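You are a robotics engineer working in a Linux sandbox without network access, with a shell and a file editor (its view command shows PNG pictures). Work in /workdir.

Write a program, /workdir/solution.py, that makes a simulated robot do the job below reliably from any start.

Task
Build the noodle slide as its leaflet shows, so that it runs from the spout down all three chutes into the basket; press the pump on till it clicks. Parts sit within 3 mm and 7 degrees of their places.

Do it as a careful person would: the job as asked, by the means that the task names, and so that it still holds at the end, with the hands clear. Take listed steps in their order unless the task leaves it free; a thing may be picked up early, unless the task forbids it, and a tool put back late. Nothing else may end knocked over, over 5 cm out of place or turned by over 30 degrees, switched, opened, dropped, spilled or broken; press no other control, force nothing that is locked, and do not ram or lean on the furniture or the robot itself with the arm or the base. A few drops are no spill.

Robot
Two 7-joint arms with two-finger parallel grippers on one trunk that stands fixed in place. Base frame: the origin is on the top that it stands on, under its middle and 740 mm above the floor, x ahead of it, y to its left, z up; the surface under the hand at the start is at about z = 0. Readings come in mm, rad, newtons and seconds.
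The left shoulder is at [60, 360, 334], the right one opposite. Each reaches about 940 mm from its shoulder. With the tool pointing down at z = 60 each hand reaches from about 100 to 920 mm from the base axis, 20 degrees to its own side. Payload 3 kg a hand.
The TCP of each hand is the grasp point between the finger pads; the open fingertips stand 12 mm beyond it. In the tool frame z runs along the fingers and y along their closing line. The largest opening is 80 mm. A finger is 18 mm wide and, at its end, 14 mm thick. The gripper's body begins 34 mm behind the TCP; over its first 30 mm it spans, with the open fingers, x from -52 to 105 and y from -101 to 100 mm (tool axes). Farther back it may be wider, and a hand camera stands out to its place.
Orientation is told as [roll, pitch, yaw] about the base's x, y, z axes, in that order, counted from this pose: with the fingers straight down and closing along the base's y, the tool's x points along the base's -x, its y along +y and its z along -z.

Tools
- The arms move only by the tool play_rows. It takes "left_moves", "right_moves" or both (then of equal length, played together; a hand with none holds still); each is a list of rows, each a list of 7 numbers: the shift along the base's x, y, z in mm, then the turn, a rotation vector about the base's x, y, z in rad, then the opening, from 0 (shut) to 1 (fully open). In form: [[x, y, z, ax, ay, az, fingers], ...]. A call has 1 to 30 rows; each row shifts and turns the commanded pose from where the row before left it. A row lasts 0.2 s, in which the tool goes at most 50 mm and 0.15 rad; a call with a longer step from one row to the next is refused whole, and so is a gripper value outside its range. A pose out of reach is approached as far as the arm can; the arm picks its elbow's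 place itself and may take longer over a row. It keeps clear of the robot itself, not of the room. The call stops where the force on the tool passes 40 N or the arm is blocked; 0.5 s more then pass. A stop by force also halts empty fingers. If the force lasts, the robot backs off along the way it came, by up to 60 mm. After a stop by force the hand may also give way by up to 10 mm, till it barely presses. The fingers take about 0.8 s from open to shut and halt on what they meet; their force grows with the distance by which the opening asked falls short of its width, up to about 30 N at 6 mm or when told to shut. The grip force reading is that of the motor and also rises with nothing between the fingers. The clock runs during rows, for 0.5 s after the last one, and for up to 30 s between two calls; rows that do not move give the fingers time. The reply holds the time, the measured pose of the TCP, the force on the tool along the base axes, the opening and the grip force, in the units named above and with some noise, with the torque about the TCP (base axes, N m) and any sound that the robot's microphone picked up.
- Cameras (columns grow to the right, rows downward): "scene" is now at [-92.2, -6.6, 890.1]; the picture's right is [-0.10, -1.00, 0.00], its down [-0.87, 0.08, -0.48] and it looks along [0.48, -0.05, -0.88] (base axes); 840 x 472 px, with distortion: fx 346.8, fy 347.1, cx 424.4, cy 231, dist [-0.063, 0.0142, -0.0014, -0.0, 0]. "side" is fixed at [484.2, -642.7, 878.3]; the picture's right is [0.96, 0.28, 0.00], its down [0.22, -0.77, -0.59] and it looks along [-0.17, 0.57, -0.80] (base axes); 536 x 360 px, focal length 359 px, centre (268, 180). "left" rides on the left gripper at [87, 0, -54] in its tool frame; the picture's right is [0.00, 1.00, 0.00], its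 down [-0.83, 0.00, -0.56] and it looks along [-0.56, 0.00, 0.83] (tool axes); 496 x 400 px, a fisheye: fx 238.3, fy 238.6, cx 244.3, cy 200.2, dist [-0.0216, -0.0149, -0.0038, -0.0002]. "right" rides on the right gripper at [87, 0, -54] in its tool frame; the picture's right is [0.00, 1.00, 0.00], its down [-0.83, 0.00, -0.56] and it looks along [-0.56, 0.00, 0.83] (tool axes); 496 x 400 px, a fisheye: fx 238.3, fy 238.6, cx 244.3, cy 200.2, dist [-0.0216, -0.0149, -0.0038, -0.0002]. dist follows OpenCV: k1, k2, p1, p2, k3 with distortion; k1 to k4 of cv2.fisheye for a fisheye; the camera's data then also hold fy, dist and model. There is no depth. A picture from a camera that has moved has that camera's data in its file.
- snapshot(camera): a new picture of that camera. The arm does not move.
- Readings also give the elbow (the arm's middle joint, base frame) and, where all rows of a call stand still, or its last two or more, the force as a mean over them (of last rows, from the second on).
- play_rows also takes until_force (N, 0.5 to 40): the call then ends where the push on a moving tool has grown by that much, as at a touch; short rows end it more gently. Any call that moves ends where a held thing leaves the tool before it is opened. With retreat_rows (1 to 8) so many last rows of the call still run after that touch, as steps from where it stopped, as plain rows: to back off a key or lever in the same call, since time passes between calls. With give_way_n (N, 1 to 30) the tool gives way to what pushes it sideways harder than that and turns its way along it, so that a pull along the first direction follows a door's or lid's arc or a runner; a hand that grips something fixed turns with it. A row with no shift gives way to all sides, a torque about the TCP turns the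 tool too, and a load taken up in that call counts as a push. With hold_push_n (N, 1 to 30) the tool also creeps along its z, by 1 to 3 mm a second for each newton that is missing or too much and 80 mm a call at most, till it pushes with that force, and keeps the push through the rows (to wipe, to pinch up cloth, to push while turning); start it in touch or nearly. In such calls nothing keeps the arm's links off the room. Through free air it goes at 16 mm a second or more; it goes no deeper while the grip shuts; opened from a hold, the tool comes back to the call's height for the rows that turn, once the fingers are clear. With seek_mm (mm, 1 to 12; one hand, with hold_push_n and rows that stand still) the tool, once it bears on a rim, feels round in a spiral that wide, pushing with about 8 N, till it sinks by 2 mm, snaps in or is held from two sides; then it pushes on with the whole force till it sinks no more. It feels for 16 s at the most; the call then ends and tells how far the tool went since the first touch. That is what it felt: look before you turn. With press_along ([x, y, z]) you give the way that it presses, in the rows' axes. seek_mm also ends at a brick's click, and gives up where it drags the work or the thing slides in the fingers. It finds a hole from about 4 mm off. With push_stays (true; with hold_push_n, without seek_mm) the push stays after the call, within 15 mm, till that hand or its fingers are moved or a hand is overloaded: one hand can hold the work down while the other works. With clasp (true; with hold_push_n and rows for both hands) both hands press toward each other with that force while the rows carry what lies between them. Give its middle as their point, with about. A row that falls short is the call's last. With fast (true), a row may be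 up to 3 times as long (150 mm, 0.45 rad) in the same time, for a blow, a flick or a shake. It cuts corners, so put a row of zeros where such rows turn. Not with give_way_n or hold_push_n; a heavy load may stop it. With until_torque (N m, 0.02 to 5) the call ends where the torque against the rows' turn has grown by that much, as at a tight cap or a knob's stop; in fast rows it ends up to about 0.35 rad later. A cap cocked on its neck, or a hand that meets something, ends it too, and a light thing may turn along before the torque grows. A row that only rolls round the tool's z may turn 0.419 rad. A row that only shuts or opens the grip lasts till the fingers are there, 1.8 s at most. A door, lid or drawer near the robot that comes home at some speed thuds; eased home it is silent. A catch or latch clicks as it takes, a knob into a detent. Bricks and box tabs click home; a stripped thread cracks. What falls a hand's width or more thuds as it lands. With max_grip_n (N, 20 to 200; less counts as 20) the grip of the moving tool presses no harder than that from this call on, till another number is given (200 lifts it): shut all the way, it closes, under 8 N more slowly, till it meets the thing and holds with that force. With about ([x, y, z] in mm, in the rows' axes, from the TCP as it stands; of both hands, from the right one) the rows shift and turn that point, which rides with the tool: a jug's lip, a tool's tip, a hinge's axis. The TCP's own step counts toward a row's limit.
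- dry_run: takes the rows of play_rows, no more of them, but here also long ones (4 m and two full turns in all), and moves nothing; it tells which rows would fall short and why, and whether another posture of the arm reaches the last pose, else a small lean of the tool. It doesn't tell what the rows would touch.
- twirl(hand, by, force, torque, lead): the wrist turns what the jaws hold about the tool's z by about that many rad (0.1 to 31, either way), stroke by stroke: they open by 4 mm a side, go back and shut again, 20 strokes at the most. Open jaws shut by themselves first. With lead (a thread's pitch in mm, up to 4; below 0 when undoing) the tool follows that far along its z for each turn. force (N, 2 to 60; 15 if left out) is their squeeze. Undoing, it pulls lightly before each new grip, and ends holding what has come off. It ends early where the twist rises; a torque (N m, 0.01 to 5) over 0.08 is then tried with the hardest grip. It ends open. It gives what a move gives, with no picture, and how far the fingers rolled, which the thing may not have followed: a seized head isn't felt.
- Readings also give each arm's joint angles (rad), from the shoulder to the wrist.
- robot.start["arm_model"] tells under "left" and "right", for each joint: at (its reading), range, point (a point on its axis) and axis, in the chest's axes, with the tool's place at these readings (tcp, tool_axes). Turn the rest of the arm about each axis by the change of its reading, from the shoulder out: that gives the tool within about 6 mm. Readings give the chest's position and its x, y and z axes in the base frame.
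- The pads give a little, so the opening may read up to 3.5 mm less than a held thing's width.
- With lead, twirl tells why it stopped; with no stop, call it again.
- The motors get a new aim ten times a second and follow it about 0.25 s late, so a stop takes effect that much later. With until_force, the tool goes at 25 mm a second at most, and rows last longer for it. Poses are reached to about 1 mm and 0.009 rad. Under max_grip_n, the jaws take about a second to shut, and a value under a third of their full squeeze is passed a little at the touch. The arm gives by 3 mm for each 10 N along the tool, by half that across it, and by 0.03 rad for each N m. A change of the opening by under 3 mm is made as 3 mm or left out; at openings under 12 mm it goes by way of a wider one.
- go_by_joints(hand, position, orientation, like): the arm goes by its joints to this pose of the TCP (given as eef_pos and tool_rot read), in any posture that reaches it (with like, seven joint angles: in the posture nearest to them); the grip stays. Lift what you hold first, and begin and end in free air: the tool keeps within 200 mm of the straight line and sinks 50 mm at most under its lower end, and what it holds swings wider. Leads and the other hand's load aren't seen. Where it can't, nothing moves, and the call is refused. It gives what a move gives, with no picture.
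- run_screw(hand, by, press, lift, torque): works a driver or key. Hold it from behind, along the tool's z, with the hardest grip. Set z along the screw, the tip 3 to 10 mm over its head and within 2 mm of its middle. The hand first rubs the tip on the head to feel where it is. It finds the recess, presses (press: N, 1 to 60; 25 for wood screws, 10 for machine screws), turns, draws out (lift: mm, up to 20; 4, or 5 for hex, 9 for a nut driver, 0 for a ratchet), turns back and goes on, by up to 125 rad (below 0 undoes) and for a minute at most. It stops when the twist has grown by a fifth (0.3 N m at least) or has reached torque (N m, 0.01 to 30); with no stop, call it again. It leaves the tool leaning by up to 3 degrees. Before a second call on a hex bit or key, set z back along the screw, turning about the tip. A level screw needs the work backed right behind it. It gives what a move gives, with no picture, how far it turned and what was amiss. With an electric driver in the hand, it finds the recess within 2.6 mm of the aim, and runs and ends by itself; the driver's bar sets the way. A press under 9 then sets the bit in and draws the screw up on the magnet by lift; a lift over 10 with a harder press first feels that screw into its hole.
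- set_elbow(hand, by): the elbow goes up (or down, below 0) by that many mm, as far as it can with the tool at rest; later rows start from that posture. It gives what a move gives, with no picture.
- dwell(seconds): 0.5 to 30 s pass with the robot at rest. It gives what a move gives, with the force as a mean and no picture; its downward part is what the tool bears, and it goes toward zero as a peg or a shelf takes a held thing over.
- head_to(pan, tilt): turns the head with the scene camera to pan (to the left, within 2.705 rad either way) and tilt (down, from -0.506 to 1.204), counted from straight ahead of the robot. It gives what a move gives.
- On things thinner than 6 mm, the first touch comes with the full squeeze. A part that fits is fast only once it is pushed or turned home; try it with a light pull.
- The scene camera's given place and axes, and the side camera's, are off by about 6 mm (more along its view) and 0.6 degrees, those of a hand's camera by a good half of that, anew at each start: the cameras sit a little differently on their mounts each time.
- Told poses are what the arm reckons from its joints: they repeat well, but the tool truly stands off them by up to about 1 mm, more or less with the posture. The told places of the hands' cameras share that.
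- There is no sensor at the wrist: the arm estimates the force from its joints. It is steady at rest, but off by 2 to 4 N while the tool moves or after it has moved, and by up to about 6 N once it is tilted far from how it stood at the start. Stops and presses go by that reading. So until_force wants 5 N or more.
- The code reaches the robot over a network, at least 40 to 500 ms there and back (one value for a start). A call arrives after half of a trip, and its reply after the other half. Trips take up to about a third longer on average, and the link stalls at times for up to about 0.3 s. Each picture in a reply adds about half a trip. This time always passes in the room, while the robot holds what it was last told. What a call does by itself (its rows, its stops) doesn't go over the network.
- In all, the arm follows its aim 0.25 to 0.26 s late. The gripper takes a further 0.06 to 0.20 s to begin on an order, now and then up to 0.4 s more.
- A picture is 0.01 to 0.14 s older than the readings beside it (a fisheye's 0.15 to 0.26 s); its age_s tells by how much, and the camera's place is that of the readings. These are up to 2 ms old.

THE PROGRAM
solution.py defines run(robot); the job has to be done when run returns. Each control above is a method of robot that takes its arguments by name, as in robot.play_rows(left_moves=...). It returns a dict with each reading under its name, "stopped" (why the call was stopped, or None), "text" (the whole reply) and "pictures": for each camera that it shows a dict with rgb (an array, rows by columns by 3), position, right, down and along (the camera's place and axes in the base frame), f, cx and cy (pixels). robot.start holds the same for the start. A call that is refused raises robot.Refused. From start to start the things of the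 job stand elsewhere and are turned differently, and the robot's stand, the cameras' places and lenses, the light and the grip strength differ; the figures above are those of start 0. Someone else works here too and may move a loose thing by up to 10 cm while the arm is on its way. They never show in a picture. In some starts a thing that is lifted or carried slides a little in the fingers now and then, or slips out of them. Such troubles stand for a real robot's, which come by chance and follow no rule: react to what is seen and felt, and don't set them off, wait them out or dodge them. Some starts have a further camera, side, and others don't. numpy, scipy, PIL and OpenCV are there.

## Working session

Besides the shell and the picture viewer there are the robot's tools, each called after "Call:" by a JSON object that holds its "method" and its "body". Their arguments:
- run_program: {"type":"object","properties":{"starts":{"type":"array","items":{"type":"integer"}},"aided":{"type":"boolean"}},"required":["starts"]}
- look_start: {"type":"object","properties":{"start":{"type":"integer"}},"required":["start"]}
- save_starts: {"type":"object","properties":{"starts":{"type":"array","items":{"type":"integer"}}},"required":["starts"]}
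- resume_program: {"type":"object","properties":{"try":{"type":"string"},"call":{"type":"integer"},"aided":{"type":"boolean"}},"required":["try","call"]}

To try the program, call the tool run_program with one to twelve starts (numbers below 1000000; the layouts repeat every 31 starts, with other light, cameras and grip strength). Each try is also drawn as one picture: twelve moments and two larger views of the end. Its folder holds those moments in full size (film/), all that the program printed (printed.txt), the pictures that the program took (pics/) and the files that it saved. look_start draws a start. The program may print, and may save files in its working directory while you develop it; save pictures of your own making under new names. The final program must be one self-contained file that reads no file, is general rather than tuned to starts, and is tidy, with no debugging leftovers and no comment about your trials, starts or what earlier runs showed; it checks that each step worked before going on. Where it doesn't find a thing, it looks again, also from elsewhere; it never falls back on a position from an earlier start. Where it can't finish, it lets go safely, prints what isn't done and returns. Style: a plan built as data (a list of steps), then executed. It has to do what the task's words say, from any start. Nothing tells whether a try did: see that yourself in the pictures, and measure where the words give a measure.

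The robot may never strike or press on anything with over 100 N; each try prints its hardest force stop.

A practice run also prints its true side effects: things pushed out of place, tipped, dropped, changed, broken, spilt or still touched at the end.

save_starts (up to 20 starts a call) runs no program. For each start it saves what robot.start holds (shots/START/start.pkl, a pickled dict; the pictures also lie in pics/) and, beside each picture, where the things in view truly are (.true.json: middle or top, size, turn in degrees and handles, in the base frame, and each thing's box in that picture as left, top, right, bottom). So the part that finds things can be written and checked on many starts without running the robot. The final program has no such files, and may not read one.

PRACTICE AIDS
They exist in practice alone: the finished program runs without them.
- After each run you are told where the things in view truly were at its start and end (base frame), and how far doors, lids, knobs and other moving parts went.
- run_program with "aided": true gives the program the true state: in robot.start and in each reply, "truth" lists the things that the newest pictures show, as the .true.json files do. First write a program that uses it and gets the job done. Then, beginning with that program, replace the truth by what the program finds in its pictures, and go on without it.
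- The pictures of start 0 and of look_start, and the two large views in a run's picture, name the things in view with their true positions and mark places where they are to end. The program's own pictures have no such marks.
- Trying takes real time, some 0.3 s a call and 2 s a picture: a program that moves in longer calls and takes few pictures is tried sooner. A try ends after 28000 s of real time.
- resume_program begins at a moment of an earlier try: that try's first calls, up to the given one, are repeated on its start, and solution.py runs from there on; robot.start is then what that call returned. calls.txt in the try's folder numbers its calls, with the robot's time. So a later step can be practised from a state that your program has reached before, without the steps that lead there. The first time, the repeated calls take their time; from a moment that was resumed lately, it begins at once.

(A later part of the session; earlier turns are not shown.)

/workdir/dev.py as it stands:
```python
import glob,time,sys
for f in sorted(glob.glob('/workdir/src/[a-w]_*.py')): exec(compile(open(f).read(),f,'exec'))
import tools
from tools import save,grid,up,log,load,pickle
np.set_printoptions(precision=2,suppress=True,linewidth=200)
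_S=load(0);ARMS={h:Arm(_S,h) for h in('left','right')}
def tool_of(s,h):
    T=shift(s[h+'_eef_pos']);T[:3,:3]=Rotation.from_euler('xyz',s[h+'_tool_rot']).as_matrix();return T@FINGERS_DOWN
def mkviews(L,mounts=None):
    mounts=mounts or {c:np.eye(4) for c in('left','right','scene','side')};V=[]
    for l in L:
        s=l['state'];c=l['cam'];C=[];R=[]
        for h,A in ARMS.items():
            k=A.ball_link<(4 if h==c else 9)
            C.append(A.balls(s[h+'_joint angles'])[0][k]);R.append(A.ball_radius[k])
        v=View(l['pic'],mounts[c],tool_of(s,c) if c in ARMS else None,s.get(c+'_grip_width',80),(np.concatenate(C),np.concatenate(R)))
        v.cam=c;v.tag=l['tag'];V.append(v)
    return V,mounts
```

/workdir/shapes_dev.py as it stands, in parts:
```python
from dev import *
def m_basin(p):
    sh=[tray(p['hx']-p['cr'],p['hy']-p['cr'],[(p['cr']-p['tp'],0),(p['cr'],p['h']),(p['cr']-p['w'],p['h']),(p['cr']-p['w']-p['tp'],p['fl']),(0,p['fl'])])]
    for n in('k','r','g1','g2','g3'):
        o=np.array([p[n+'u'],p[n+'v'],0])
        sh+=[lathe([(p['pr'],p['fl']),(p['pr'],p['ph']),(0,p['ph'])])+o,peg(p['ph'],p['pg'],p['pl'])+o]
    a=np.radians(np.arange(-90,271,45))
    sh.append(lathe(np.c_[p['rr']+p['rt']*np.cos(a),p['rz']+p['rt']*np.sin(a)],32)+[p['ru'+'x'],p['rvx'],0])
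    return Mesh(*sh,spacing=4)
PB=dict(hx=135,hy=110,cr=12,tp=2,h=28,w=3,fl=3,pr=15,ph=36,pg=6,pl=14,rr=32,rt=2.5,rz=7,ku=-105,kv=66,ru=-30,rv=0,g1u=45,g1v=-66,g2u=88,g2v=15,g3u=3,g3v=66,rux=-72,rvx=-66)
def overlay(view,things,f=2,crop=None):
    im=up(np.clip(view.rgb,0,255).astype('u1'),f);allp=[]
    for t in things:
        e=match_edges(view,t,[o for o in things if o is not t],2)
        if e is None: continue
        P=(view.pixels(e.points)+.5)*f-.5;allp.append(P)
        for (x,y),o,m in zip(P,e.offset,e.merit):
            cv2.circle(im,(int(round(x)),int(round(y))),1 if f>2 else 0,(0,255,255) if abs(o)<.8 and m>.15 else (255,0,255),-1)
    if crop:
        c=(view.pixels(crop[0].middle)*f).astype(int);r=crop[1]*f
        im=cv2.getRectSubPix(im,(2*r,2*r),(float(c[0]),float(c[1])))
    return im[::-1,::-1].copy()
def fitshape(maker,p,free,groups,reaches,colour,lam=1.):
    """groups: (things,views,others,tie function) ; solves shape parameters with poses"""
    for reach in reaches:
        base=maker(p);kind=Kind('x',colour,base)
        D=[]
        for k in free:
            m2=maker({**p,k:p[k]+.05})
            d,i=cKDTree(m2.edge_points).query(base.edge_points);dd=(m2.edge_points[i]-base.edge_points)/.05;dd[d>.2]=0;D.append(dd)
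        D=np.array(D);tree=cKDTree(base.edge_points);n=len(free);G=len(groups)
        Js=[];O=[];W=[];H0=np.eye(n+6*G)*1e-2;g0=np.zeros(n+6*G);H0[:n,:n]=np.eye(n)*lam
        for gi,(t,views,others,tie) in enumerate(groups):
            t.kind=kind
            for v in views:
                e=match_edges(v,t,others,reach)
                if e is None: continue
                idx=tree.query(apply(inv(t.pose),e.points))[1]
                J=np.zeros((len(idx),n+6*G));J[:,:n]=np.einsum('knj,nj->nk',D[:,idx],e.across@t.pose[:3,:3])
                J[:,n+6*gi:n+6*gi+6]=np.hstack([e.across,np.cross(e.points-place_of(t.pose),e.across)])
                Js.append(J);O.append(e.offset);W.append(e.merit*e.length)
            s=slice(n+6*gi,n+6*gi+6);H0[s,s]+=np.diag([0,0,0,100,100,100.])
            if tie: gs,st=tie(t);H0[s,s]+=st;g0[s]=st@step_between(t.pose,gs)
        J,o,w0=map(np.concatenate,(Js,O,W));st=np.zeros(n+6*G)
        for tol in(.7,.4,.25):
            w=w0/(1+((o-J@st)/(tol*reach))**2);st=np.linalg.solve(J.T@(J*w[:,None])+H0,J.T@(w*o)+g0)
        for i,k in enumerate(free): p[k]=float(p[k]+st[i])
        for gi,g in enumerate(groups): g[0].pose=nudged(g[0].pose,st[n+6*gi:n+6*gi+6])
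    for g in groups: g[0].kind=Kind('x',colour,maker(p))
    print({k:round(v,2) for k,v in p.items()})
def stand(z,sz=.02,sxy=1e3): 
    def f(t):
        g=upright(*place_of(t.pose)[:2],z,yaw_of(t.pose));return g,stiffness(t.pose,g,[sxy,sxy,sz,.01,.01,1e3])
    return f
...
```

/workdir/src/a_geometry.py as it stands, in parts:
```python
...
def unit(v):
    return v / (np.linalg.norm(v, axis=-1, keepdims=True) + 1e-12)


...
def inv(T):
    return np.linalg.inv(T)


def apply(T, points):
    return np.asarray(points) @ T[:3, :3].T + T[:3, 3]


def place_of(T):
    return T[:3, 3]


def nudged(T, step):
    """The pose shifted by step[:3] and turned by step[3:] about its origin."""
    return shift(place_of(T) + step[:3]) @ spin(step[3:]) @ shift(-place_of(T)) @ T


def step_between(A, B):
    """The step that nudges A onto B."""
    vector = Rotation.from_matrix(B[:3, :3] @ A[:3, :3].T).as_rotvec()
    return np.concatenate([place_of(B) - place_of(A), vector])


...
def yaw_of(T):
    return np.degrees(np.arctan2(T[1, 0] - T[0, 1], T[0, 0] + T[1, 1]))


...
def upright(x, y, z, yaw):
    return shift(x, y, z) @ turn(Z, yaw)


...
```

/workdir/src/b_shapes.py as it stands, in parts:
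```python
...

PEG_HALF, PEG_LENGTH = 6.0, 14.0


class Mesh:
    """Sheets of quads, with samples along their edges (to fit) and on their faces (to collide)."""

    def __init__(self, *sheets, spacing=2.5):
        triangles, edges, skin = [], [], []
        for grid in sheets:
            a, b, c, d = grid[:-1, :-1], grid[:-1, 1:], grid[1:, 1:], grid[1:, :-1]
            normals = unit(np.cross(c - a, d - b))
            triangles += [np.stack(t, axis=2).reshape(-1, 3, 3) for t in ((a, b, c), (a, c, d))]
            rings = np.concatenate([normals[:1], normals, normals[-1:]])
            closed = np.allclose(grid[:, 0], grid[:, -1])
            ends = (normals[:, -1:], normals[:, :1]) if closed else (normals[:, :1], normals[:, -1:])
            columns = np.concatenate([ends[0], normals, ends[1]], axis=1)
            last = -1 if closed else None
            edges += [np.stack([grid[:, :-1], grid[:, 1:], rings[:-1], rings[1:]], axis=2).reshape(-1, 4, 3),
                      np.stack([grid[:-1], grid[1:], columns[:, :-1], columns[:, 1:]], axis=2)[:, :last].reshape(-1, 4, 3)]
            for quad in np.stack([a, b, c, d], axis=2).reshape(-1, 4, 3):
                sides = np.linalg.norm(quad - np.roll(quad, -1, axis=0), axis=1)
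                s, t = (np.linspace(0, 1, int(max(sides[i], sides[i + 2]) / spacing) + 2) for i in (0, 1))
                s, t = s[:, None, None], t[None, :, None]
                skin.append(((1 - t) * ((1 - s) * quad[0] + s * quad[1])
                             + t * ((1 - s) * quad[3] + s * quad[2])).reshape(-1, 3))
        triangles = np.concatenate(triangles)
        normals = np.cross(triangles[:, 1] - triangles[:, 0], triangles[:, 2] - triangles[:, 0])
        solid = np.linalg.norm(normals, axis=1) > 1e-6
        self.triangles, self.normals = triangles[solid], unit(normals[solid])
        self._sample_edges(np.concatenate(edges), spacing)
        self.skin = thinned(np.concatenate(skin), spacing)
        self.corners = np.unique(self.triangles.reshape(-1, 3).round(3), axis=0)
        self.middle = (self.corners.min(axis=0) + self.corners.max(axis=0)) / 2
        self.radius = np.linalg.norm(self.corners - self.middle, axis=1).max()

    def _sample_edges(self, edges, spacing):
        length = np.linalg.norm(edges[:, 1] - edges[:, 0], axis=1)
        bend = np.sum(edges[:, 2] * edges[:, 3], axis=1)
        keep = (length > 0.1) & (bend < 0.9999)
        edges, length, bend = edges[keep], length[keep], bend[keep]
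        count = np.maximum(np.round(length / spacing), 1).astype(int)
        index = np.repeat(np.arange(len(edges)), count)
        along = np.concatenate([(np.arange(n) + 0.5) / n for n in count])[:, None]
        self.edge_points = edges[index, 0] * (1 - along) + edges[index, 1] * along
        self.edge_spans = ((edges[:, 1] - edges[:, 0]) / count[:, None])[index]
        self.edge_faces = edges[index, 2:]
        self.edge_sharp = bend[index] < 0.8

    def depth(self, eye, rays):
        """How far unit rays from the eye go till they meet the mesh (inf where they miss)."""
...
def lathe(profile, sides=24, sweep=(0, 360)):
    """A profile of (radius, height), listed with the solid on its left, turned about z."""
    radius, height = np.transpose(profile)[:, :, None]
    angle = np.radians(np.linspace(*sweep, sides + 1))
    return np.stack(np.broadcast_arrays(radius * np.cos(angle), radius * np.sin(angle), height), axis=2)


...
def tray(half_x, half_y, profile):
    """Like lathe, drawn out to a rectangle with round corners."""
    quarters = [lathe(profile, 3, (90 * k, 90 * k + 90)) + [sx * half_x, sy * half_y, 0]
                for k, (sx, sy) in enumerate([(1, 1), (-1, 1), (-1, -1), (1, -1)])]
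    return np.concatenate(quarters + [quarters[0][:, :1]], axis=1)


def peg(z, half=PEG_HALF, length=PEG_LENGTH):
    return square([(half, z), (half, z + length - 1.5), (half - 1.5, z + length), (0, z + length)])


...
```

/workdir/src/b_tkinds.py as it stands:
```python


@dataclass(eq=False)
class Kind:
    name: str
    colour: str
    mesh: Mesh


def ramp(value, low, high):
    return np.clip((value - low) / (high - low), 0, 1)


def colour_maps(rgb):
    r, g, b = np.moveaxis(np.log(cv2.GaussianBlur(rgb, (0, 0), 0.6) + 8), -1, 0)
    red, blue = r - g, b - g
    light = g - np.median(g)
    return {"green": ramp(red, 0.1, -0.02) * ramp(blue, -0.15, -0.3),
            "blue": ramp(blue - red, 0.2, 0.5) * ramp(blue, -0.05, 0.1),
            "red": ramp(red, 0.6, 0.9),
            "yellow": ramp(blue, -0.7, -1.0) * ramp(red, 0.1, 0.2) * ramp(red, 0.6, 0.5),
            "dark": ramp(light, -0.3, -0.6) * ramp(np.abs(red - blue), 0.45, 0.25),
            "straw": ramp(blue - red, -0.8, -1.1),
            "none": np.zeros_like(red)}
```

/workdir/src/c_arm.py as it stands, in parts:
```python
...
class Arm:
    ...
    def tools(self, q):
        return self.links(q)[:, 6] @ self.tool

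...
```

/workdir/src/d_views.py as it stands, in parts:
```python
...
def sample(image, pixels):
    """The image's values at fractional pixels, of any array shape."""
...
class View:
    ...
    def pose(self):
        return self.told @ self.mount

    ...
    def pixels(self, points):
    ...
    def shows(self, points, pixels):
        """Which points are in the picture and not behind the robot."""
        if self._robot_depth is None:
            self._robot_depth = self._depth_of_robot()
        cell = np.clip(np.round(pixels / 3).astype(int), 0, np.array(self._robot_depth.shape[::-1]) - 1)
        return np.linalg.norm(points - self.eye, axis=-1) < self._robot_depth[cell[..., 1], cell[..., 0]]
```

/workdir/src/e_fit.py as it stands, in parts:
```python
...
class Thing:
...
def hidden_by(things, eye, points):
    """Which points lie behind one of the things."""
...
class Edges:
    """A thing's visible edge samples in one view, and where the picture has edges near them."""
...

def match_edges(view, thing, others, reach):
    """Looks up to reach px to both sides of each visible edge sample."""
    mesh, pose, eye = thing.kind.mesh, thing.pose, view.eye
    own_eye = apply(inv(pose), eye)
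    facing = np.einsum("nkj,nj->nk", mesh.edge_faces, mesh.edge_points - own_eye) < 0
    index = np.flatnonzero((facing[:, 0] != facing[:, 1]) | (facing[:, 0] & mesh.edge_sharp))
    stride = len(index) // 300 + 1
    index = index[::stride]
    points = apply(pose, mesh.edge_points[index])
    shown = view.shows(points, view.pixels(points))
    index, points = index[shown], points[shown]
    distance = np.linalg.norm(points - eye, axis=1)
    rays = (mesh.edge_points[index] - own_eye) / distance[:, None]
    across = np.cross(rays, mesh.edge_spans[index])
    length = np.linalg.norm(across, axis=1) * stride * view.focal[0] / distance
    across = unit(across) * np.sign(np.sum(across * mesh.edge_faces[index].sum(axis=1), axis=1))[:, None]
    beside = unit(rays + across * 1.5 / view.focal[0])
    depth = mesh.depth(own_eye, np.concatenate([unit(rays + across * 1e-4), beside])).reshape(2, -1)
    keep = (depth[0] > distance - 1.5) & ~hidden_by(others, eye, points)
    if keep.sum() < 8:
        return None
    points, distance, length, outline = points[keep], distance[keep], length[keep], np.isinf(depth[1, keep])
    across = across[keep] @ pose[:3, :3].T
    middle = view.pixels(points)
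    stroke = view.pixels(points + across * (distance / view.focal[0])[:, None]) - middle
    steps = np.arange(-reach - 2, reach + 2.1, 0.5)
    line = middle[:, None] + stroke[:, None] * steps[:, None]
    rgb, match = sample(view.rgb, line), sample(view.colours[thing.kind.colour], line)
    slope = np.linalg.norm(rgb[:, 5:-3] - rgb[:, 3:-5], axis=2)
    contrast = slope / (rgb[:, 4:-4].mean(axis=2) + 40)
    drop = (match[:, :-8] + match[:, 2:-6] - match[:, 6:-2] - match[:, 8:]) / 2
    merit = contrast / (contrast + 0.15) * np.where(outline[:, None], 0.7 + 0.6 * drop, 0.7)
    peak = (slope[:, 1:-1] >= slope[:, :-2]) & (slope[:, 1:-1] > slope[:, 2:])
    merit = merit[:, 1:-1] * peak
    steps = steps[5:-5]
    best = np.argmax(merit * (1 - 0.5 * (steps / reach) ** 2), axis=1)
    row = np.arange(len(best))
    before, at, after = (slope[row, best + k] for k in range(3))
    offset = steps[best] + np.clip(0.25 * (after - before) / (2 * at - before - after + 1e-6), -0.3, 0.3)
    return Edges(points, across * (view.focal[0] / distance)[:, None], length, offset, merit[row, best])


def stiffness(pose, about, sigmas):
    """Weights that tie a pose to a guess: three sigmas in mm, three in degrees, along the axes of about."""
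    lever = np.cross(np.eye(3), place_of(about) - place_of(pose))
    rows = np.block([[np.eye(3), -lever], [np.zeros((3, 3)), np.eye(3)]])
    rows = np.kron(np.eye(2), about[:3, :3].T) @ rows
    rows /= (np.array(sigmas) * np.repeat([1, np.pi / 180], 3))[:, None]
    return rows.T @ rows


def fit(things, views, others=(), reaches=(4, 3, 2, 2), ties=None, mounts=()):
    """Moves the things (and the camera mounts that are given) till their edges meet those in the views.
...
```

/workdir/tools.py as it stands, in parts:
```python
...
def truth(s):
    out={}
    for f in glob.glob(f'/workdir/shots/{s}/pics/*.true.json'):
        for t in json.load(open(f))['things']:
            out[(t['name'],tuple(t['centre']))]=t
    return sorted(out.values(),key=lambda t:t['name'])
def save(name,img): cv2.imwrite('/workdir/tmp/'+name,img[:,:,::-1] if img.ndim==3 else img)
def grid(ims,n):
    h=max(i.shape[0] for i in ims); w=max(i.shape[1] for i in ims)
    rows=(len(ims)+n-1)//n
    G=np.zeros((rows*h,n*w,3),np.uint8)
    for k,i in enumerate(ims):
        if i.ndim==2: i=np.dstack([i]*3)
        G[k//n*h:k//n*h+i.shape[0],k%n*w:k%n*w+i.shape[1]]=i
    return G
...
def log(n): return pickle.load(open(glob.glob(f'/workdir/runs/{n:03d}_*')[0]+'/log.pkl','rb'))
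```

View /workdir/start0/pics/000_scene.png

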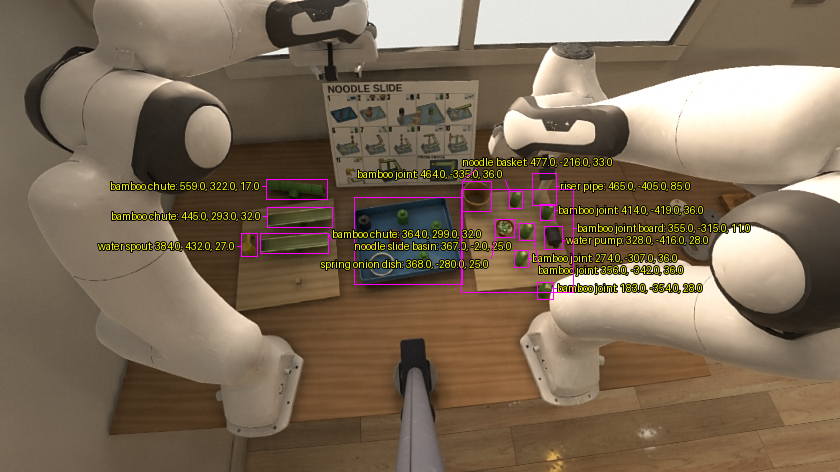

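```bash
cd /workdir; cat t2.py; python -c "
import tools
for t in tools.truth(0): print(t)
L=tools.log(4)
for i,l in enumerate(L): print(i,l['tag'],l['cam'],l['pic']['position'])
" | cut -c1-260; ls tmp | head -80; ls runs/007*
```

```text
from shapes_dev import *
L=log(6);V,M=mkviews(L)
b=Thing(Kind('basin','blue',m_basin(PB)),upright(378,106,0,-91))
T=b.pose
ims=[tools.planeview(L[i]['pic'],place_of(T)+[0,0,z],T[:3,0],-T[:3,1],(-150,150),(-120,120),.5,20) for i,z in((12,36),(4,36),(12,7))]
save('a.png',grid(ims,3))
{'name': 'bamboo chute', 'centre': [559.0, 322.0, 17.0], 'size': [176.0, 40.0, 49.0], 'yaw': 73.0, 'tilt': 80, 'foot_top_z': [-8.0, 42.0], 'box': [306, 24, 413, 88]}
{'name': 'bamboo chute', 'centre': [364.0, 299.0, 32.0], 'size': [176.0, 40.0, 49.0], 'yaw': -85.0, 'tilt': 0, 'foot_top_z': [8.0, 57.0]}
{'name': 'bamboo chute', 'centre': [445.0, 293.0, 32.0], 'size': [176.0, 40.0, 49.0], 'yaw': -83.0, 'tilt': 0, 'foot_top_z': [8.0, 57.0], 'box': [287, -47, 429, 31]}
{'name': 'bamboo joint', 'centre': [414.0, -419.0, 36.0], 'size': [30.0, 30.0, 56.0], 'yaw': -106.0, 'tilt': 0, 'foot_top_z': [8.0, 64.0]}
{'name': 'bamboo joint', 'centre': [274.0, -307.0, 36.0], 'size': [30.0, 30.0, 56.0], 'yaw': 21.0, 'tilt': 0, 'foot_top_z': [8.0, 64.0]}
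{'name': 'bamboo joint', 'centre': [183.0, -354.0, 28.0], 'size': [30.0, 30.0, 56.0], 'yaw': 161.0, 'tilt': 0, 'foot_top_z': [0.0, 56.0]}
{'name': 'bamboo joint', 'centre': [464.0, -335.0, 36.0], 'size': [30.0, 30.0, 56.0], 'yaw': -18.0, 'tilt': 0, 'foot_top_z': [8.0, 64.0], 'box': [18, 40, 37, 65]}
{'name': 'bamboo joint', 'centre': [163.0, -421.0, 15.0], 'size': [30.0, 30.0, 56.0], 'yaw': 101.0, 'tilt': 90, 'foot_top_z': [-3.0, 32.0]}
{'name': 'bamboo joint', 'centre': [356.0, -342.0, 36.0], 'size': [30.0, 30.0, 56.0], 'yaw': -159.0, 'tilt': 0, 'foot_top_z': [8.0, 64.0]}
{'name': 'bamboo joint board', 'centre': [355.0, -315.0, 11.0], 'size': [270.0, 310.0, 22.0], 'yaw': -90.0, 'tilt': 0, 'foot_top_z': [0.0, 22.0], 'box': [11, -29, 116, 82]}
{'name': 'noodle basket', 'centre': [477.0, -216.0, 33.0], 'size': [82.0, 82.0, 50.0], 'yaw': -14.0, 'tilt': 0, 'foot_top_z': [8.0, 58.0], 'box': [14, -7, 93, 79]}
{'name': 'noodle slide basin', 'centre': [367.0, -2.0, 25.0], 'size': [270.0, 220.0, 50.0], 'yaw': -85.0, 'tilt': 0, 'foot_top_z': [0.0, 50.0], 'box': [46, -54, 251, 49]}
{'name': 'riser pipe', 'centre': [465.0, -405.0, 85.0], 'size': [24.0, 24.0, 154.0], 'yaw': -90.0, 'tilt': 0, 'foot_top_z': [8.0, 162.0]}
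{'name': 'spring onion dish', 'centre': [368.0, -280.0, 25.0], 'size': [54.0, 54.0, 34.0], 'yaw': 90.0, 'tilt': 0, 'foot_top_z': [8.0, 42.0]}
{'name': 'water pump', 'centre': [328.0, -416.0, 28.0], 'size': [40.0, 40.0, 59.0], 'yaw': 172.0, 'tilt': 90, 'foot_top_z': [8.0, 48.0]}
{'name': 'water spout', 'centre': [384.0, 432.0, 27.0], 'size': [64.0, 28.0, 36.0], 'yaw': 4.0, 'tilt': 2, 'foot_top_z': [8.0, 46.0], 'box': [401, -15, 433, 14]}
0 leaf right [ 572.3 -150.3  304.2]
1 leaf right [573.2 -70.  303.8]
2 leaf right [572.   10.8 303.7]
3 leaf right [572.8  90.7 303.9]
4 leaf right [572.9 170.4 304.3]
5 leaf right [ 522.1 -149.6  233.9]
6 leaf right [522.7 -68.6 233.3]
7 leaf right [523.3   9.8 234.8]
8 leaf right [522.3  91.1 233.5]
9 leaf right [522.7 170.2 233.8]
10 leaf right [ 473.3 -149.5  163.6]
11 leaf right [472.5 -69.5 163.8]
12 leaf right [472.7  10.6 163.6]
13 leaf right [472.8  90.3 163.5]
14 leaf right [472.7 170.3 164. ]
15 basin right [368.   -1.9 280.2]
16 basin right [440.3 100.7 178.8]
17 basin right [346.2 101.2 170.6]
18 basin right [360.   35.  179.1]
19 basin right [266.4  36.8 170.5]
20 basin right [440.1  -5.3 179.4]
21 basin right [345.9  -3.9 170.6]
22 basin right [379.8 -79.  178.9]
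23 basin right [286.4 -78.9 170.4]
24 basin right [295.4 -40.2 179.2]
25 basin right [201.4 -38.9 170.4]
26 basin right [300.3  65.9 159.3]
27 basin right [206.1  65.6 150.1]
28 parts right [ 477.9 -215.5  228.8]
29 parts right [ 350.2 -214.5  193.5]
30 parts right [ 368.6 -279.2  224.3]
31 parts right [ 240.4 -279.1  186.9]
32 parts right [ 275.  -307.   234.7]
33 parts right [ 200.1 -306.2  217.9]
34 parts right [ 203.5 -309.2  218.8]
35 parts right [ 203.3 -312.5  217.8]
36 riser right [ 465.2 -405.1  308.7]
37 riser right [ 335.8 -403.9  249.4]
38 lparts left [363.9 298.3 184.5]
39 lparts left [250.7 299.2 147.3]
40 lparts left [308.2 396.  147.2]
41 lparts left [536.7 321.2 169.7]
42 lparts left [446.5 321.1 133.3]
43 lparts left [502.6 419.2 132.1]
44 lparts left [383.7 432.1 178.6]
45 lparts left [271.5 431.5 141.9]
46 lparts left [327.7 528.9 143.6]
a.png
b.png
c.png
d.png
g0.png
g16.png
g24.png
g8.png
calls.txt
film
film.png
log.pkl
pics
printed.txt
solution.py
```

```bash
cd /workdir; cat > t3.py <<'EOF'
from shapes_dev import *
PB.update(ku=-107,kv=66,ru=-28,rv=4,g1u=39,g1v=-69,g2u=89,g2v=16,g3u=4,g3v=67,rux=-71,rvx=-64)
L=log(4);V,M=mkviews(L)
b=Thing(Kind('basin','blue',m_basin(PB)),upright(367,-2,0,-85))
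vs=V[15:28]
t0=time.time()
fit([b],vs,reaches=(8,6,4,3,2,2),ties={b:stand(0)(b)},mounts=[M['right']])
print(time.time()-t0,place_of(b.pose),yaw_of(b.pose),step_between(np.eye(4),M['right'])*[1,1,1,57,57,57])
save('a.png',grid([overlay(v,[b]) for v in (V[15],V[17],V[21],V[25])],2))
EOF
python t3.py
```

```text
0.8093719482421875 [364.06  -1.89   0.  ] -84.87932938238436 [-0.04 -4.93 -0.28 -0.44  0.77 -0.04]
```

View /workdir/tmp/a.png

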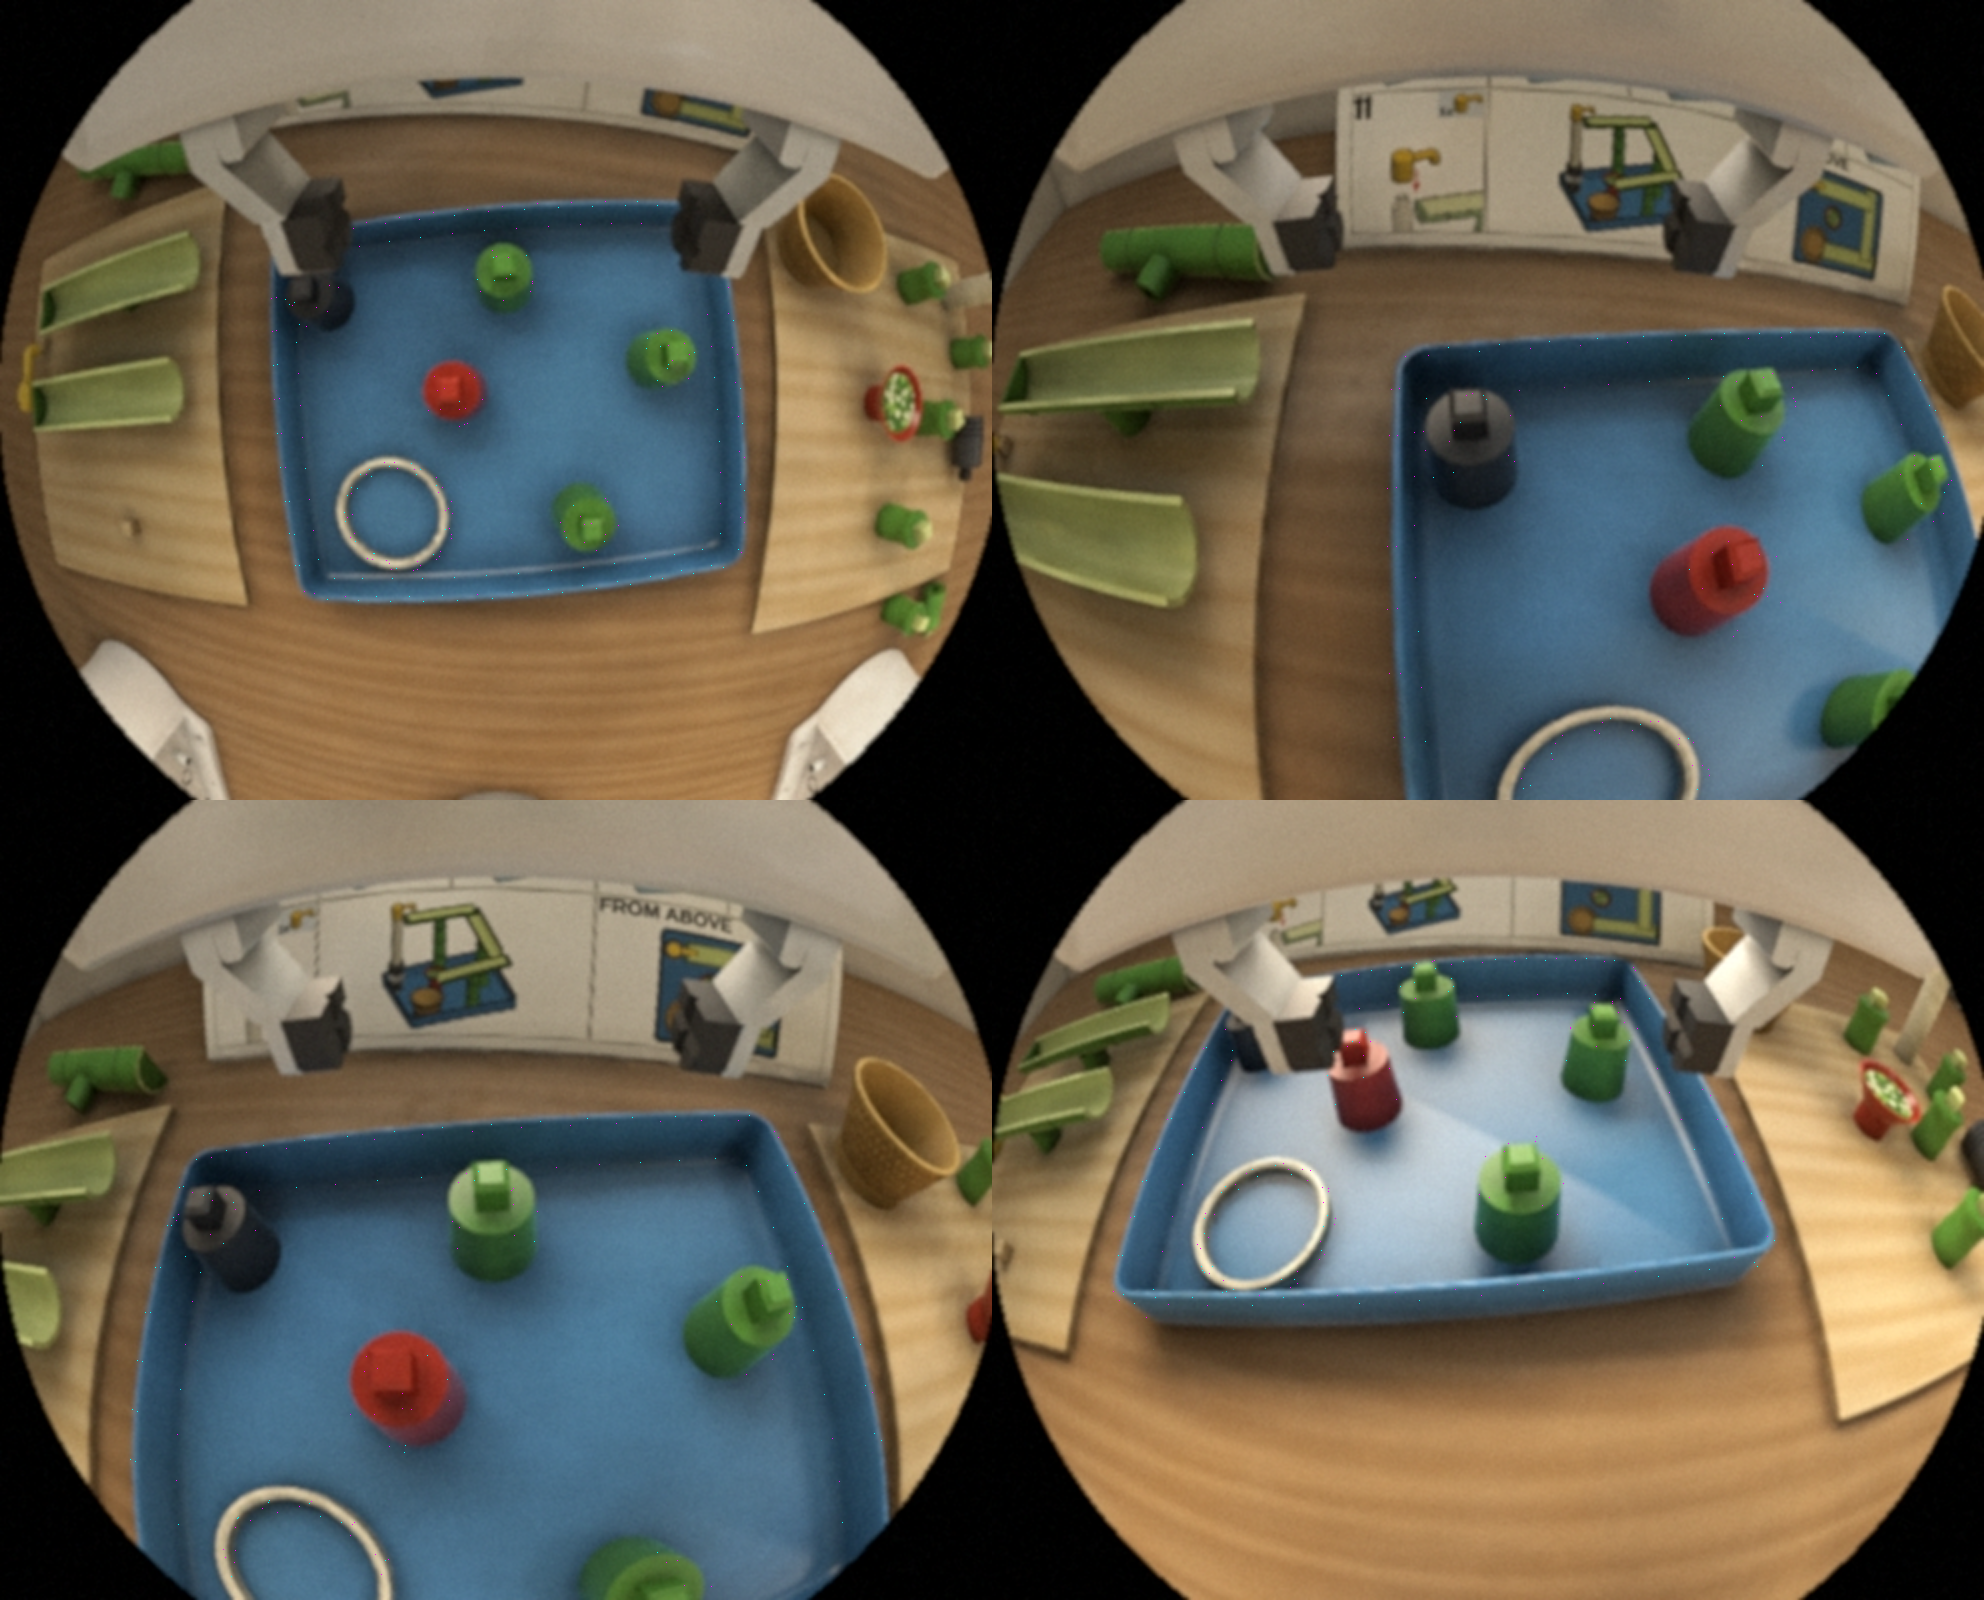

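```bash
cd /workdir; python - <<'EOF'
import re
s=open('shapes_dev.py').read()
s=s.replace("cv2.circle(im,(int(round(x)),int(round(y))),1 if f>2 else 0,","cv2.circle(im,(int(round(x)),int(round(y))),1,")
s=s.replace("def fitshape(maker,p,free,groups,reaches,colour,lam=1.):","def fitshape(maker,p,free,groups,reaches,colour,lam=1.,mounts=()):")
s=s.replace("G=len(groups)\n","G=len(groups)+len(mounts)\n")
s=s.replace("""                Js.append(J);O""","""                for k,mo in enumerate(mounts,len(groups)):
                    if mo is v.mount:
                        ax=v.pose[:3,:3];J[:,n+6*k:n+6*k+6]=-np.hstack([e.across@ax,np.cross(e.points-v.eye,e.across)@ax])
                Js.append(J);O""")
s=s.replace("""        J,o,w0=map""","""        for k,mo in enumerate(mounts,len(groups)):
            s=slice(n+6*k,n+6*k+6);st=stiffness(mo,mo,[3]*3+[.4]*3);H0[s,s]+=st;g0[s]=st@step_between(mo,np.eye(4))
        J,o,w0=map""")
s=s.replace("""    for g in groups: g[0].kind""","""        for k,mo in enumerate(mounts,len(groups)): mo[:]=mo@nudged(np.eye(4),st[n+6*k:n+6*k+6])
    print('rms',np.sqrt(np.sum(w*o*o)/w.sum()),'inl',np.sum(w0*(np.abs(o)<.5))/w0.sum())
    for g in groups: g[0].kind""")
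open('shapes_dev.py','w').write(s)
EOF
cat > t3.py <<'EOF'
from shapes_dev import *
PB.update(ku=-107,kv=66,ru=-28,rv=4,g1u=39,g1v=-69,g2u=89,g2v=16,g3u=4,g3v=67,rux=-71,rvx=-64)
G=[];MM=[];allV={}
for run,st,sl in((4,0,slice(15,28)),(6,6,slice(1,17)),(7,30,slice(1,17))):
    L=log(run);V,M=mkviews(L);allV[run]=V,M
    t=[t for t in tools.truth(st) if 'basin' in t['name']][0]
    b=Thing(Kind('basin','blue',m_basin(PB)),upright(*t['centre'][:2],0,t['yaw']))
    vs=V[sl];ms=[M['right'],M['left']]
    fit([b],vs,reaches=(8,6,4,3,2,2),ties={b:stand(0)(b)},mounts=ms)
    print(t['centre'],t['yaw'],place_of(b.pose),yaw_of(b.pose),[step_between(np.eye(4),m)*[1,1,1,57,57,57] for m in ms])
    G.append((b,vs,[],stand(0)));MM+=ms
fitshape(m_basin,PB,list(PB),G,(4,4,3,3,2,2,2,2),'blue',mounts=MM)
for g in G: print(place_of(g[0].pose),yaw_of(g[0].pose))
for m in MM: print(step_between(np.eye(4),m)*[1,1,1,57,57,57])
pickle.dump({r:allV[r][1] for r in allV},open('mounts.pkl','wb'))
V=allV[4][0]
save('a.png',grid([overlay(v,[G[0][0]],2)[200:,:] for v in (V[21],V[25])],2))
EOF
python t3.py
```

```text
[367.0, -2.0, 25.0] -85.0 [364.06  -1.89   0.  ] -84.87932938238436 [array([-0.04, -4.93, -0.28, -0.44,  0.77, -0.04]), array([0., 0., 0., 0., 0., 0.])]
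[378.0, 106.0, 25.0] -91.0 [377.05 105.91   0.  ] -91.0030168628536 [array([ 0.4 , -1.52, -1.34,  0.11, -0.06,  0.16]), array([ 2.96, -2.21,  1.23, -0.08,  0.19, -0.02])]
[374.0, -28.0, 25.0] -90.0 [372.6 -27.4   0. ] -90.2601795853496 [array([ 4.12, -2.85,  4.57,  0.03,  0.03, -0.16]), array([ 1.3 , -1.9 ,  8.28, -0.2 ,  0.4 ,  0.19])]
rms 0.47007907619728484 inl 0.5179805542028089
{'hx': 133.81, 'hy': 108.79, 'cr': 12.16, 'tp': 5.07, 'h': 33.69, 'w': 0.26, 'fl': 8.49, 'pr': 15.19, 'ph': 36.09, 'pg': 6.05, 'pl': 13.9, 'rr': 32.13, 'rt': -0.1, 'rz': 11.16, 'ku': -107.22, 'kv': 70.96, 'ru': -28.98, 'rv': 8.84, 'g1u': 38.51, 'g1v': -69.14, 'g2u': 91.15, 'g2v': 18.37, 'g3u': 3.48, 'g3v': 71.15, 'rux': -73.42, 'rvx': -63.3}
[366.87  15.98  -0.01] -84.80543732656676
[376.73 107.12   0.02] -90.84989336972704
[373.08 -27.47  -0.  ] -90.04037669924564
[18.48 -0.24 -4.53 -0.24  0.58 -0.12]
[0. 0. 0. 0. 0. 0.]
[ 0.5  -0.66 -5.25 -0.15 -0.08  0.2 ]
[ 2.78 -0.08 -3.04 -0.09  0.27 -0.11]
[ 4.   -1.27 -1.12  0.04  0.   -0.13]
[ 1.1  -1.19  3.82 -0.47  0.54 -0.01]
```

View /workdir/tmp/a.png

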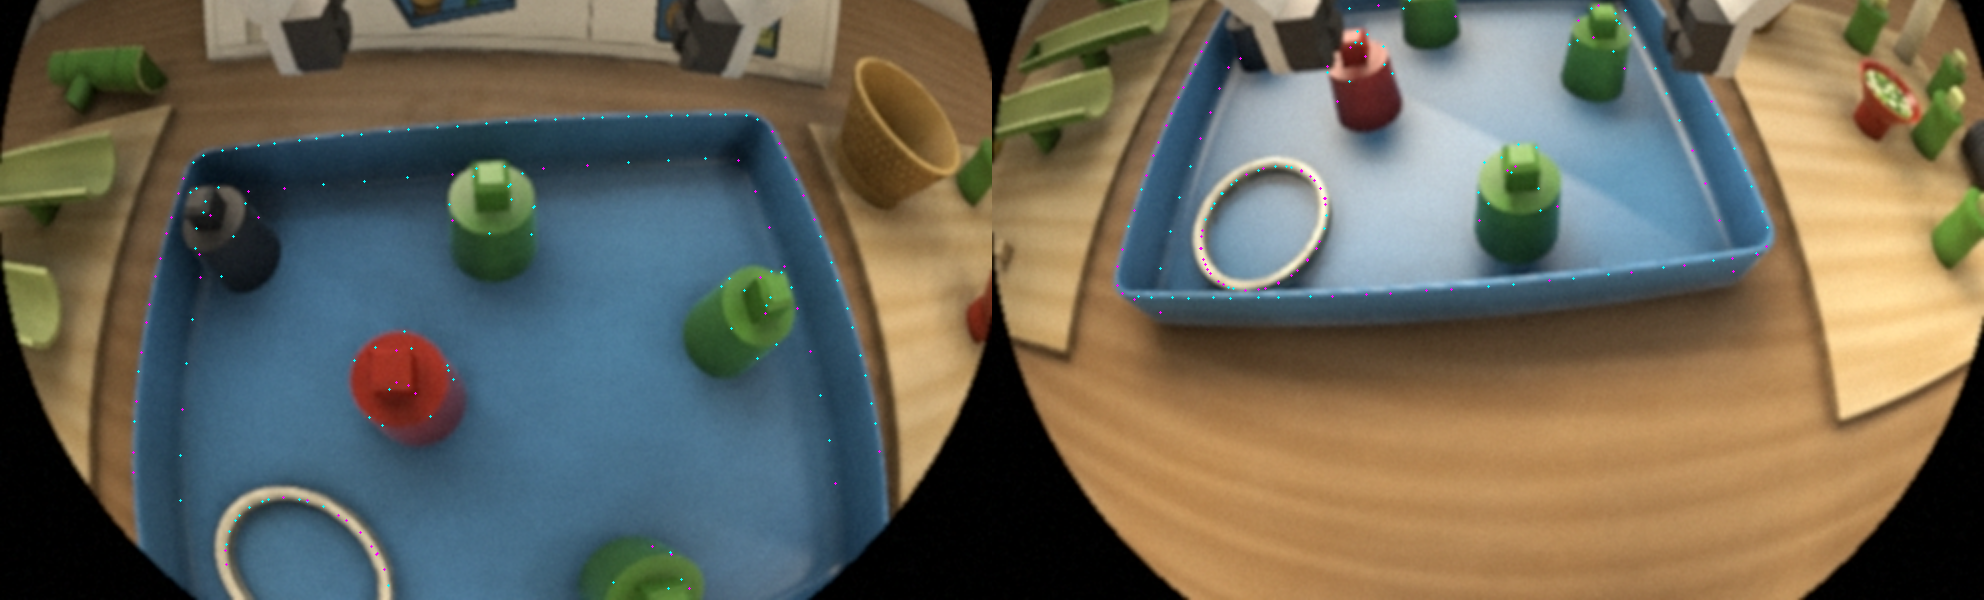

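```bash
cd /workdir; python - <<'EOF'
s=open('src/b_shapes.py').read()
s=s.replace('''    """Sheets of quads, with samples along their edges (to fit) and on their faces (to collide)."""

    def __init__(self, *sheets, spacing=2.5):
        triangles, edges, skin = [], [], []
        for grid in sheets:
''','''    """Coloured sheets of quads, with samples along their edges (to fit) and on their faces (to collide)."""

    def __init__(self, *sheets, spacing=2.5):
        triangles, edges, colours, skin = [], [], [], []
        for colour, grid in sheets:
''')
s=s.replace('''            for quad in np.stack''','''            colours += [COLOURS.index(colour)] * (len(edges[-1]) + len(edges[-2]))
            for quad in np.stack''')
s=s.replace("self._sample_edges(np.concatenate(edges), spacing)","self._sample_edges(np.concatenate(edges), np.array(colours), spacing)")
s=s.replace("def _sample_edges(self, edges, spacing):","def _sample_edges(self, edges, colours, spacing):")
s=s.replace("edges, length, bend = edges[keep], length[keep], bend[keep]","edges, length, bend, colours = edges[keep], length[keep], bend[keep], colours[keep]")
s=s.replace("        self.edge_sharp = bend[index] < 0.8\n","        self.edge_sharp = bend[index] < 0.8\n        self.edge_colours = colours[index]\n")
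s=s.replace("PEG_HALF, PEG_LENGTH = 6.0, 14.0\n","PEG_HALF, PEG_LENGTH = 6.0, 14.0\nCOLOURS = (\"green\", \"blue\", \"red\", \"yellow\", \"dark\", \"straw\", \"white\", \"any\")\n")
open('src/b_shapes.py','w').write(s)
s=open('src/e_fit.py').read()
a=s.index("def match_edges");b=s.index("def stiffness")
s=s[:a]+'''def match_edges(view, thing, others, reach):
    """Looks up to reach px to both sides of each visible edge sample."""
    mesh, pose, eye = thing.kind.mesh, thing.pose, view.eye
    own_eye = apply(inv(pose), eye)
    facing = np.einsum("nkj,nj->nk", mesh.edge_faces, mesh.edge_points - own_eye) < 0
    outline = facing[:, 0] != facing[:, 1]
    index = np.flatnonzero(outline | (facing[:, 0] & mesh.edge_sharp))
    points = apply(pose, mesh.edge_points[index])
    index = index[view.shows(points, view.pixels(points))]
    stride = len(index) // 600 + 1
    index = index[::stride]
    distance = np.linalg.norm(mesh.edge_points[index] - own_eye, axis=1)
    rays = (mesh.edge_points[index] - own_eye) / distance[:, None]
    across = np.cross(rays, mesh.edge_spans[index])
    length = np.linalg.norm(across, axis=1) * stride * view.focal[0] / distance
    across = unit(across) * np.sign(np.sum(across * mesh.edge_faces[index].sum(axis=1), axis=1))[:, None]
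    points = apply(pose, mesh.edge_points[index])
    keep = (mesh.depth(own_eye, unit(rays + across * 1e-4)) > distance - 1.5) & ~hidden_by(others, eye, points)
    if keep.sum() < 8:
        return None
    index, points, distance, length = index[keep], points[keep], distance[keep], length[keep]
    across = across[keep] @ pose[:3, :3].T
    middle = view.pixels(points)
    stroke = view.pixels(points + across * (distance / view.focal[0])[:, None]) - middle
    steps = np.arange(-reach - 2.5, reach + 2.6, 0.5)
    line = middle[:, None] + stroke[:, None] * steps[:, None]
    rgb, match = sample(view.rgb, line), np.zeros(line.shape[:2])
    for colour in np.unique(mesh.edge_colours[index]):
        own = mesh.edge_colours[index] == colour
        match[own] = sample(view.colours[COLOURS[colour]], line[own])
    slope = np.linalg.norm(rgb[:, 5:-3] - rgb[:, 3:-5], axis=2)
    contrast = slope / (rgb[:, 4:-4].mean(axis=2) + 40)
    drop = (match[:, :-8] + match[:, 2:-6] - match[:, 6:-2] - match[:, 8:]) / 2
    merit = contrast / (contrast + 0.15) * (0.6 + 0.6 * drop * outline[index, None])
    peak = (slope[:, 1:-1] >= slope[:, :-2]) & (slope[:, 1:-1] > slope[:, 2:])
    merit = merit[:, 1:-1] * peak
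    steps = steps[5:-5]
    best = np.argmax(merit * (1 - 0.5 * (steps / reach) ** 2), axis=1)
    row = np.arange(len(best))
    before, at, after = (slope[row, best + k] for k in range(3))
    offset = steps[best] + np.clip(0.25 * (after - before) / (2 * at - before - after + 1e-6), -0.3, 0.3)
    return Edges(points, across * (view.focal[0] / distance)[:, None], length, offset, merit[row, best])


'''+s[b:]
open('src/e_fit.py','w').write(s)
s=open('src/b_tkinds.py').read()
s=s.replace('''"none": np.zeros_like(red)}''','''"white": ramp(light, 0.2, 0.6) * ramp(np.abs(red - blue), 0.8, 0.5) * ramp(blue - red, 0.1, -0.1),
            "any": np.zeros_like(red)}''')
open('src/b_tkinds.py','w').write(s)
s=open('shapes_dev.py').read()
a=s.index("def m_basin");b=s.index("def overlay")
s=s[:a]+'''def m_basin(p):
    sh=[('blue',tray(p['hx']-p['cr'],p['hy']-p['cr'],[(0,0),(p['cr']-p['tp'],0),(p['cr'],p['h']),(p['cr']-p['w'],p['h']),(p['cr']-p['w']-p['tp'],p['fl'])]))]
    for n,c in(('k','dark'),('r','red'),('g1','green'),('g2','green'),('g3','green')):
        o=np.array([p[n+'u'],p[n+'v'],0])
        sh+=[(c,lathe([(0,p['pf']),(p['pr'],p['pf']),(p['pr'],p['ph']),(0,p['ph'])])+o),(c,peg(p['ph'],p['pg'],p['pl'])+o)]
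    a=np.radians(np.arange(-90,271,45))
    sh.append(('white',lathe(np.c_[p['rr']+p['rt']*np.cos(a),p['rz']+p['rt']*np.sin(a)],24)+[p['rux'],p['rvx'],0]))
    return Mesh(*sh,spacing=4)
PB=dict(hx=135,hy=110,cr=12,tp=1,h=30,w=2.5,fl=4,pf=4,pr=15,ph=36,pg=6,pl=14,rr=32,rt=2.5,rz=7,ku=-107,kv=69,ru=-29,rv=7,g1u=39,g1v=-69,g2u=90,g2v=17,g3u=4,g3v=69,rux=-72,rvx=-64)
'''+s[b:]
s=s.replace("W.append(e.merit*e.length)","W.append(e.merit*e.length/max(1,e.length.sum()/250))")
s+='''
def pinned(g,s=(.3,.3,.02,.01,.01,.3)): return lambda t:(g,stiffness(t.pose,g,s))
def mstr(m): return step_between(np.eye(4),m)*[1,1,1,57.3,57.3,57.3]
'''
open('shapes_dev.py','w').write(s)
EOF
cat > t3.py <<'EOF'
from shapes_dev import *
G=[];MM=[];allV={}
for run,st,sl in((4,0,slice(15,28)),(6,6,slice(1,17)),(7,30,slice(1,17))):
    L=log(run);V,M=mkviews(L);allV[run]=V,M
    t=[t for t in tools.truth(st) if 'basin' in t['name']][0]
    b=Thing(Kind('basin','blue',m_basin(PB)),upright(*t['centre'][:2],0,t['yaw']));tie=pinned(b.pose.copy(),(.05,.05,.02,.01,.01,.1))
    vs=V[sl];ms=[M['right'],M['left']]
    fit([b],vs,reaches=(8,6,4,3,2,2),ties={b:tie(b)},mounts=ms)
    print(t['centre'],t['yaw'],place_of(b.pose),yaw_of(b.pose),[mstr(m) for m in ms])
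    G.append((b,vs,[],tie));MM+=ms
fitshape(m_basin,PB,[k for k in PB if k not in('hx','hy','w','pl')],G,(3,3,3,3,2,2,2,2),'blue',mounts=MM)
for g in G: print(place_of(g[0].pose),yaw_of(g[0].pose))
for m in MM: print(mstr(m))
pickle.dump({r:allV[r][1] for r in allV},open('mounts.pkl','wb'))
V=allV[4][0]
save('a.png',grid([overlay(v,[G[0][0]],2)[200:,:] for v in (V[21],V[25])],2))
EOF
python t3.py
```

```text
[367.0, -2.0, 25.0] -85.0 [367.  -2.   0.] -85.16915767998434 [array([-0.78, -2.6 , -2.54, -0.52,  0.66, -0.28]), array([0., 0., 0., 0., 0., 0.])]
[378.0, 106.0, 25.0] -91.0 [377.97 106.03   0.  ] -91.1177367982651 [array([-1.32,  0.05, -3.32,  0.1 ,  0.08,  0.21]), array([ 3.47, -0.08, -1.16,  0.06,  0.07, -0.08])]
[374.0, -28.0, 25.0] -90.0 [373.99 -27.98   0.  ] -90.28111912539953 [array([ 2.34,  0.17,  2.43,  0.23,  0.14, -0.11]), array([ 1.  ,  0.24,  6.59, -0.21,  0.35,  0.2 ])]
rms 0.48384924034956567 inl 0.4905503228348525
{'hx': 135, 'hy': 110, 'cr': 14.29, 'tp': 3.64, 'h': 32.61, 'w': 2.5, 'fl': 4.0, 'pf': -0.78, 'pr': 15.29, 'ph': 35.74, 'pg': 6.06, 'pl': 14, 'rr': 32.23, 'rt': 2.45, 'rz': 11.41, 'ku': -108.19, 'kv': 69.88, 'ru': -30.13, 'rv': 7.77, 'g1u': 37.28, 'g1v': -70.21, 'g2u': 89.99, 'g2v': 17.25, 'g3u': 2.34, 'g3v': 69.94, 'rux': -76.02, 'rvx': -62.18}
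[367.01  -2.    -0.  ] -84.88164912802114
[377.97 105.99   0.  ] -90.93710210986268
[373.96 -27.99   0.  ] -90.16857460919594
[ 2.05 -1.49 -4.38 -0.28  0.42 -0.09]
[0. 0. 0. 0. 0. 0.]
[ 0.59 -0.17 -5.05 -0.04 -0.06  0.25]
[ 3.42  0.14 -2.85 -0.05  0.18 -0.11]
[ 4.25 -0.18  1.54  0.08 -0.02 -0.03]
[ 1.34  0.39  5.4  -0.27  0.43  0.16]
```

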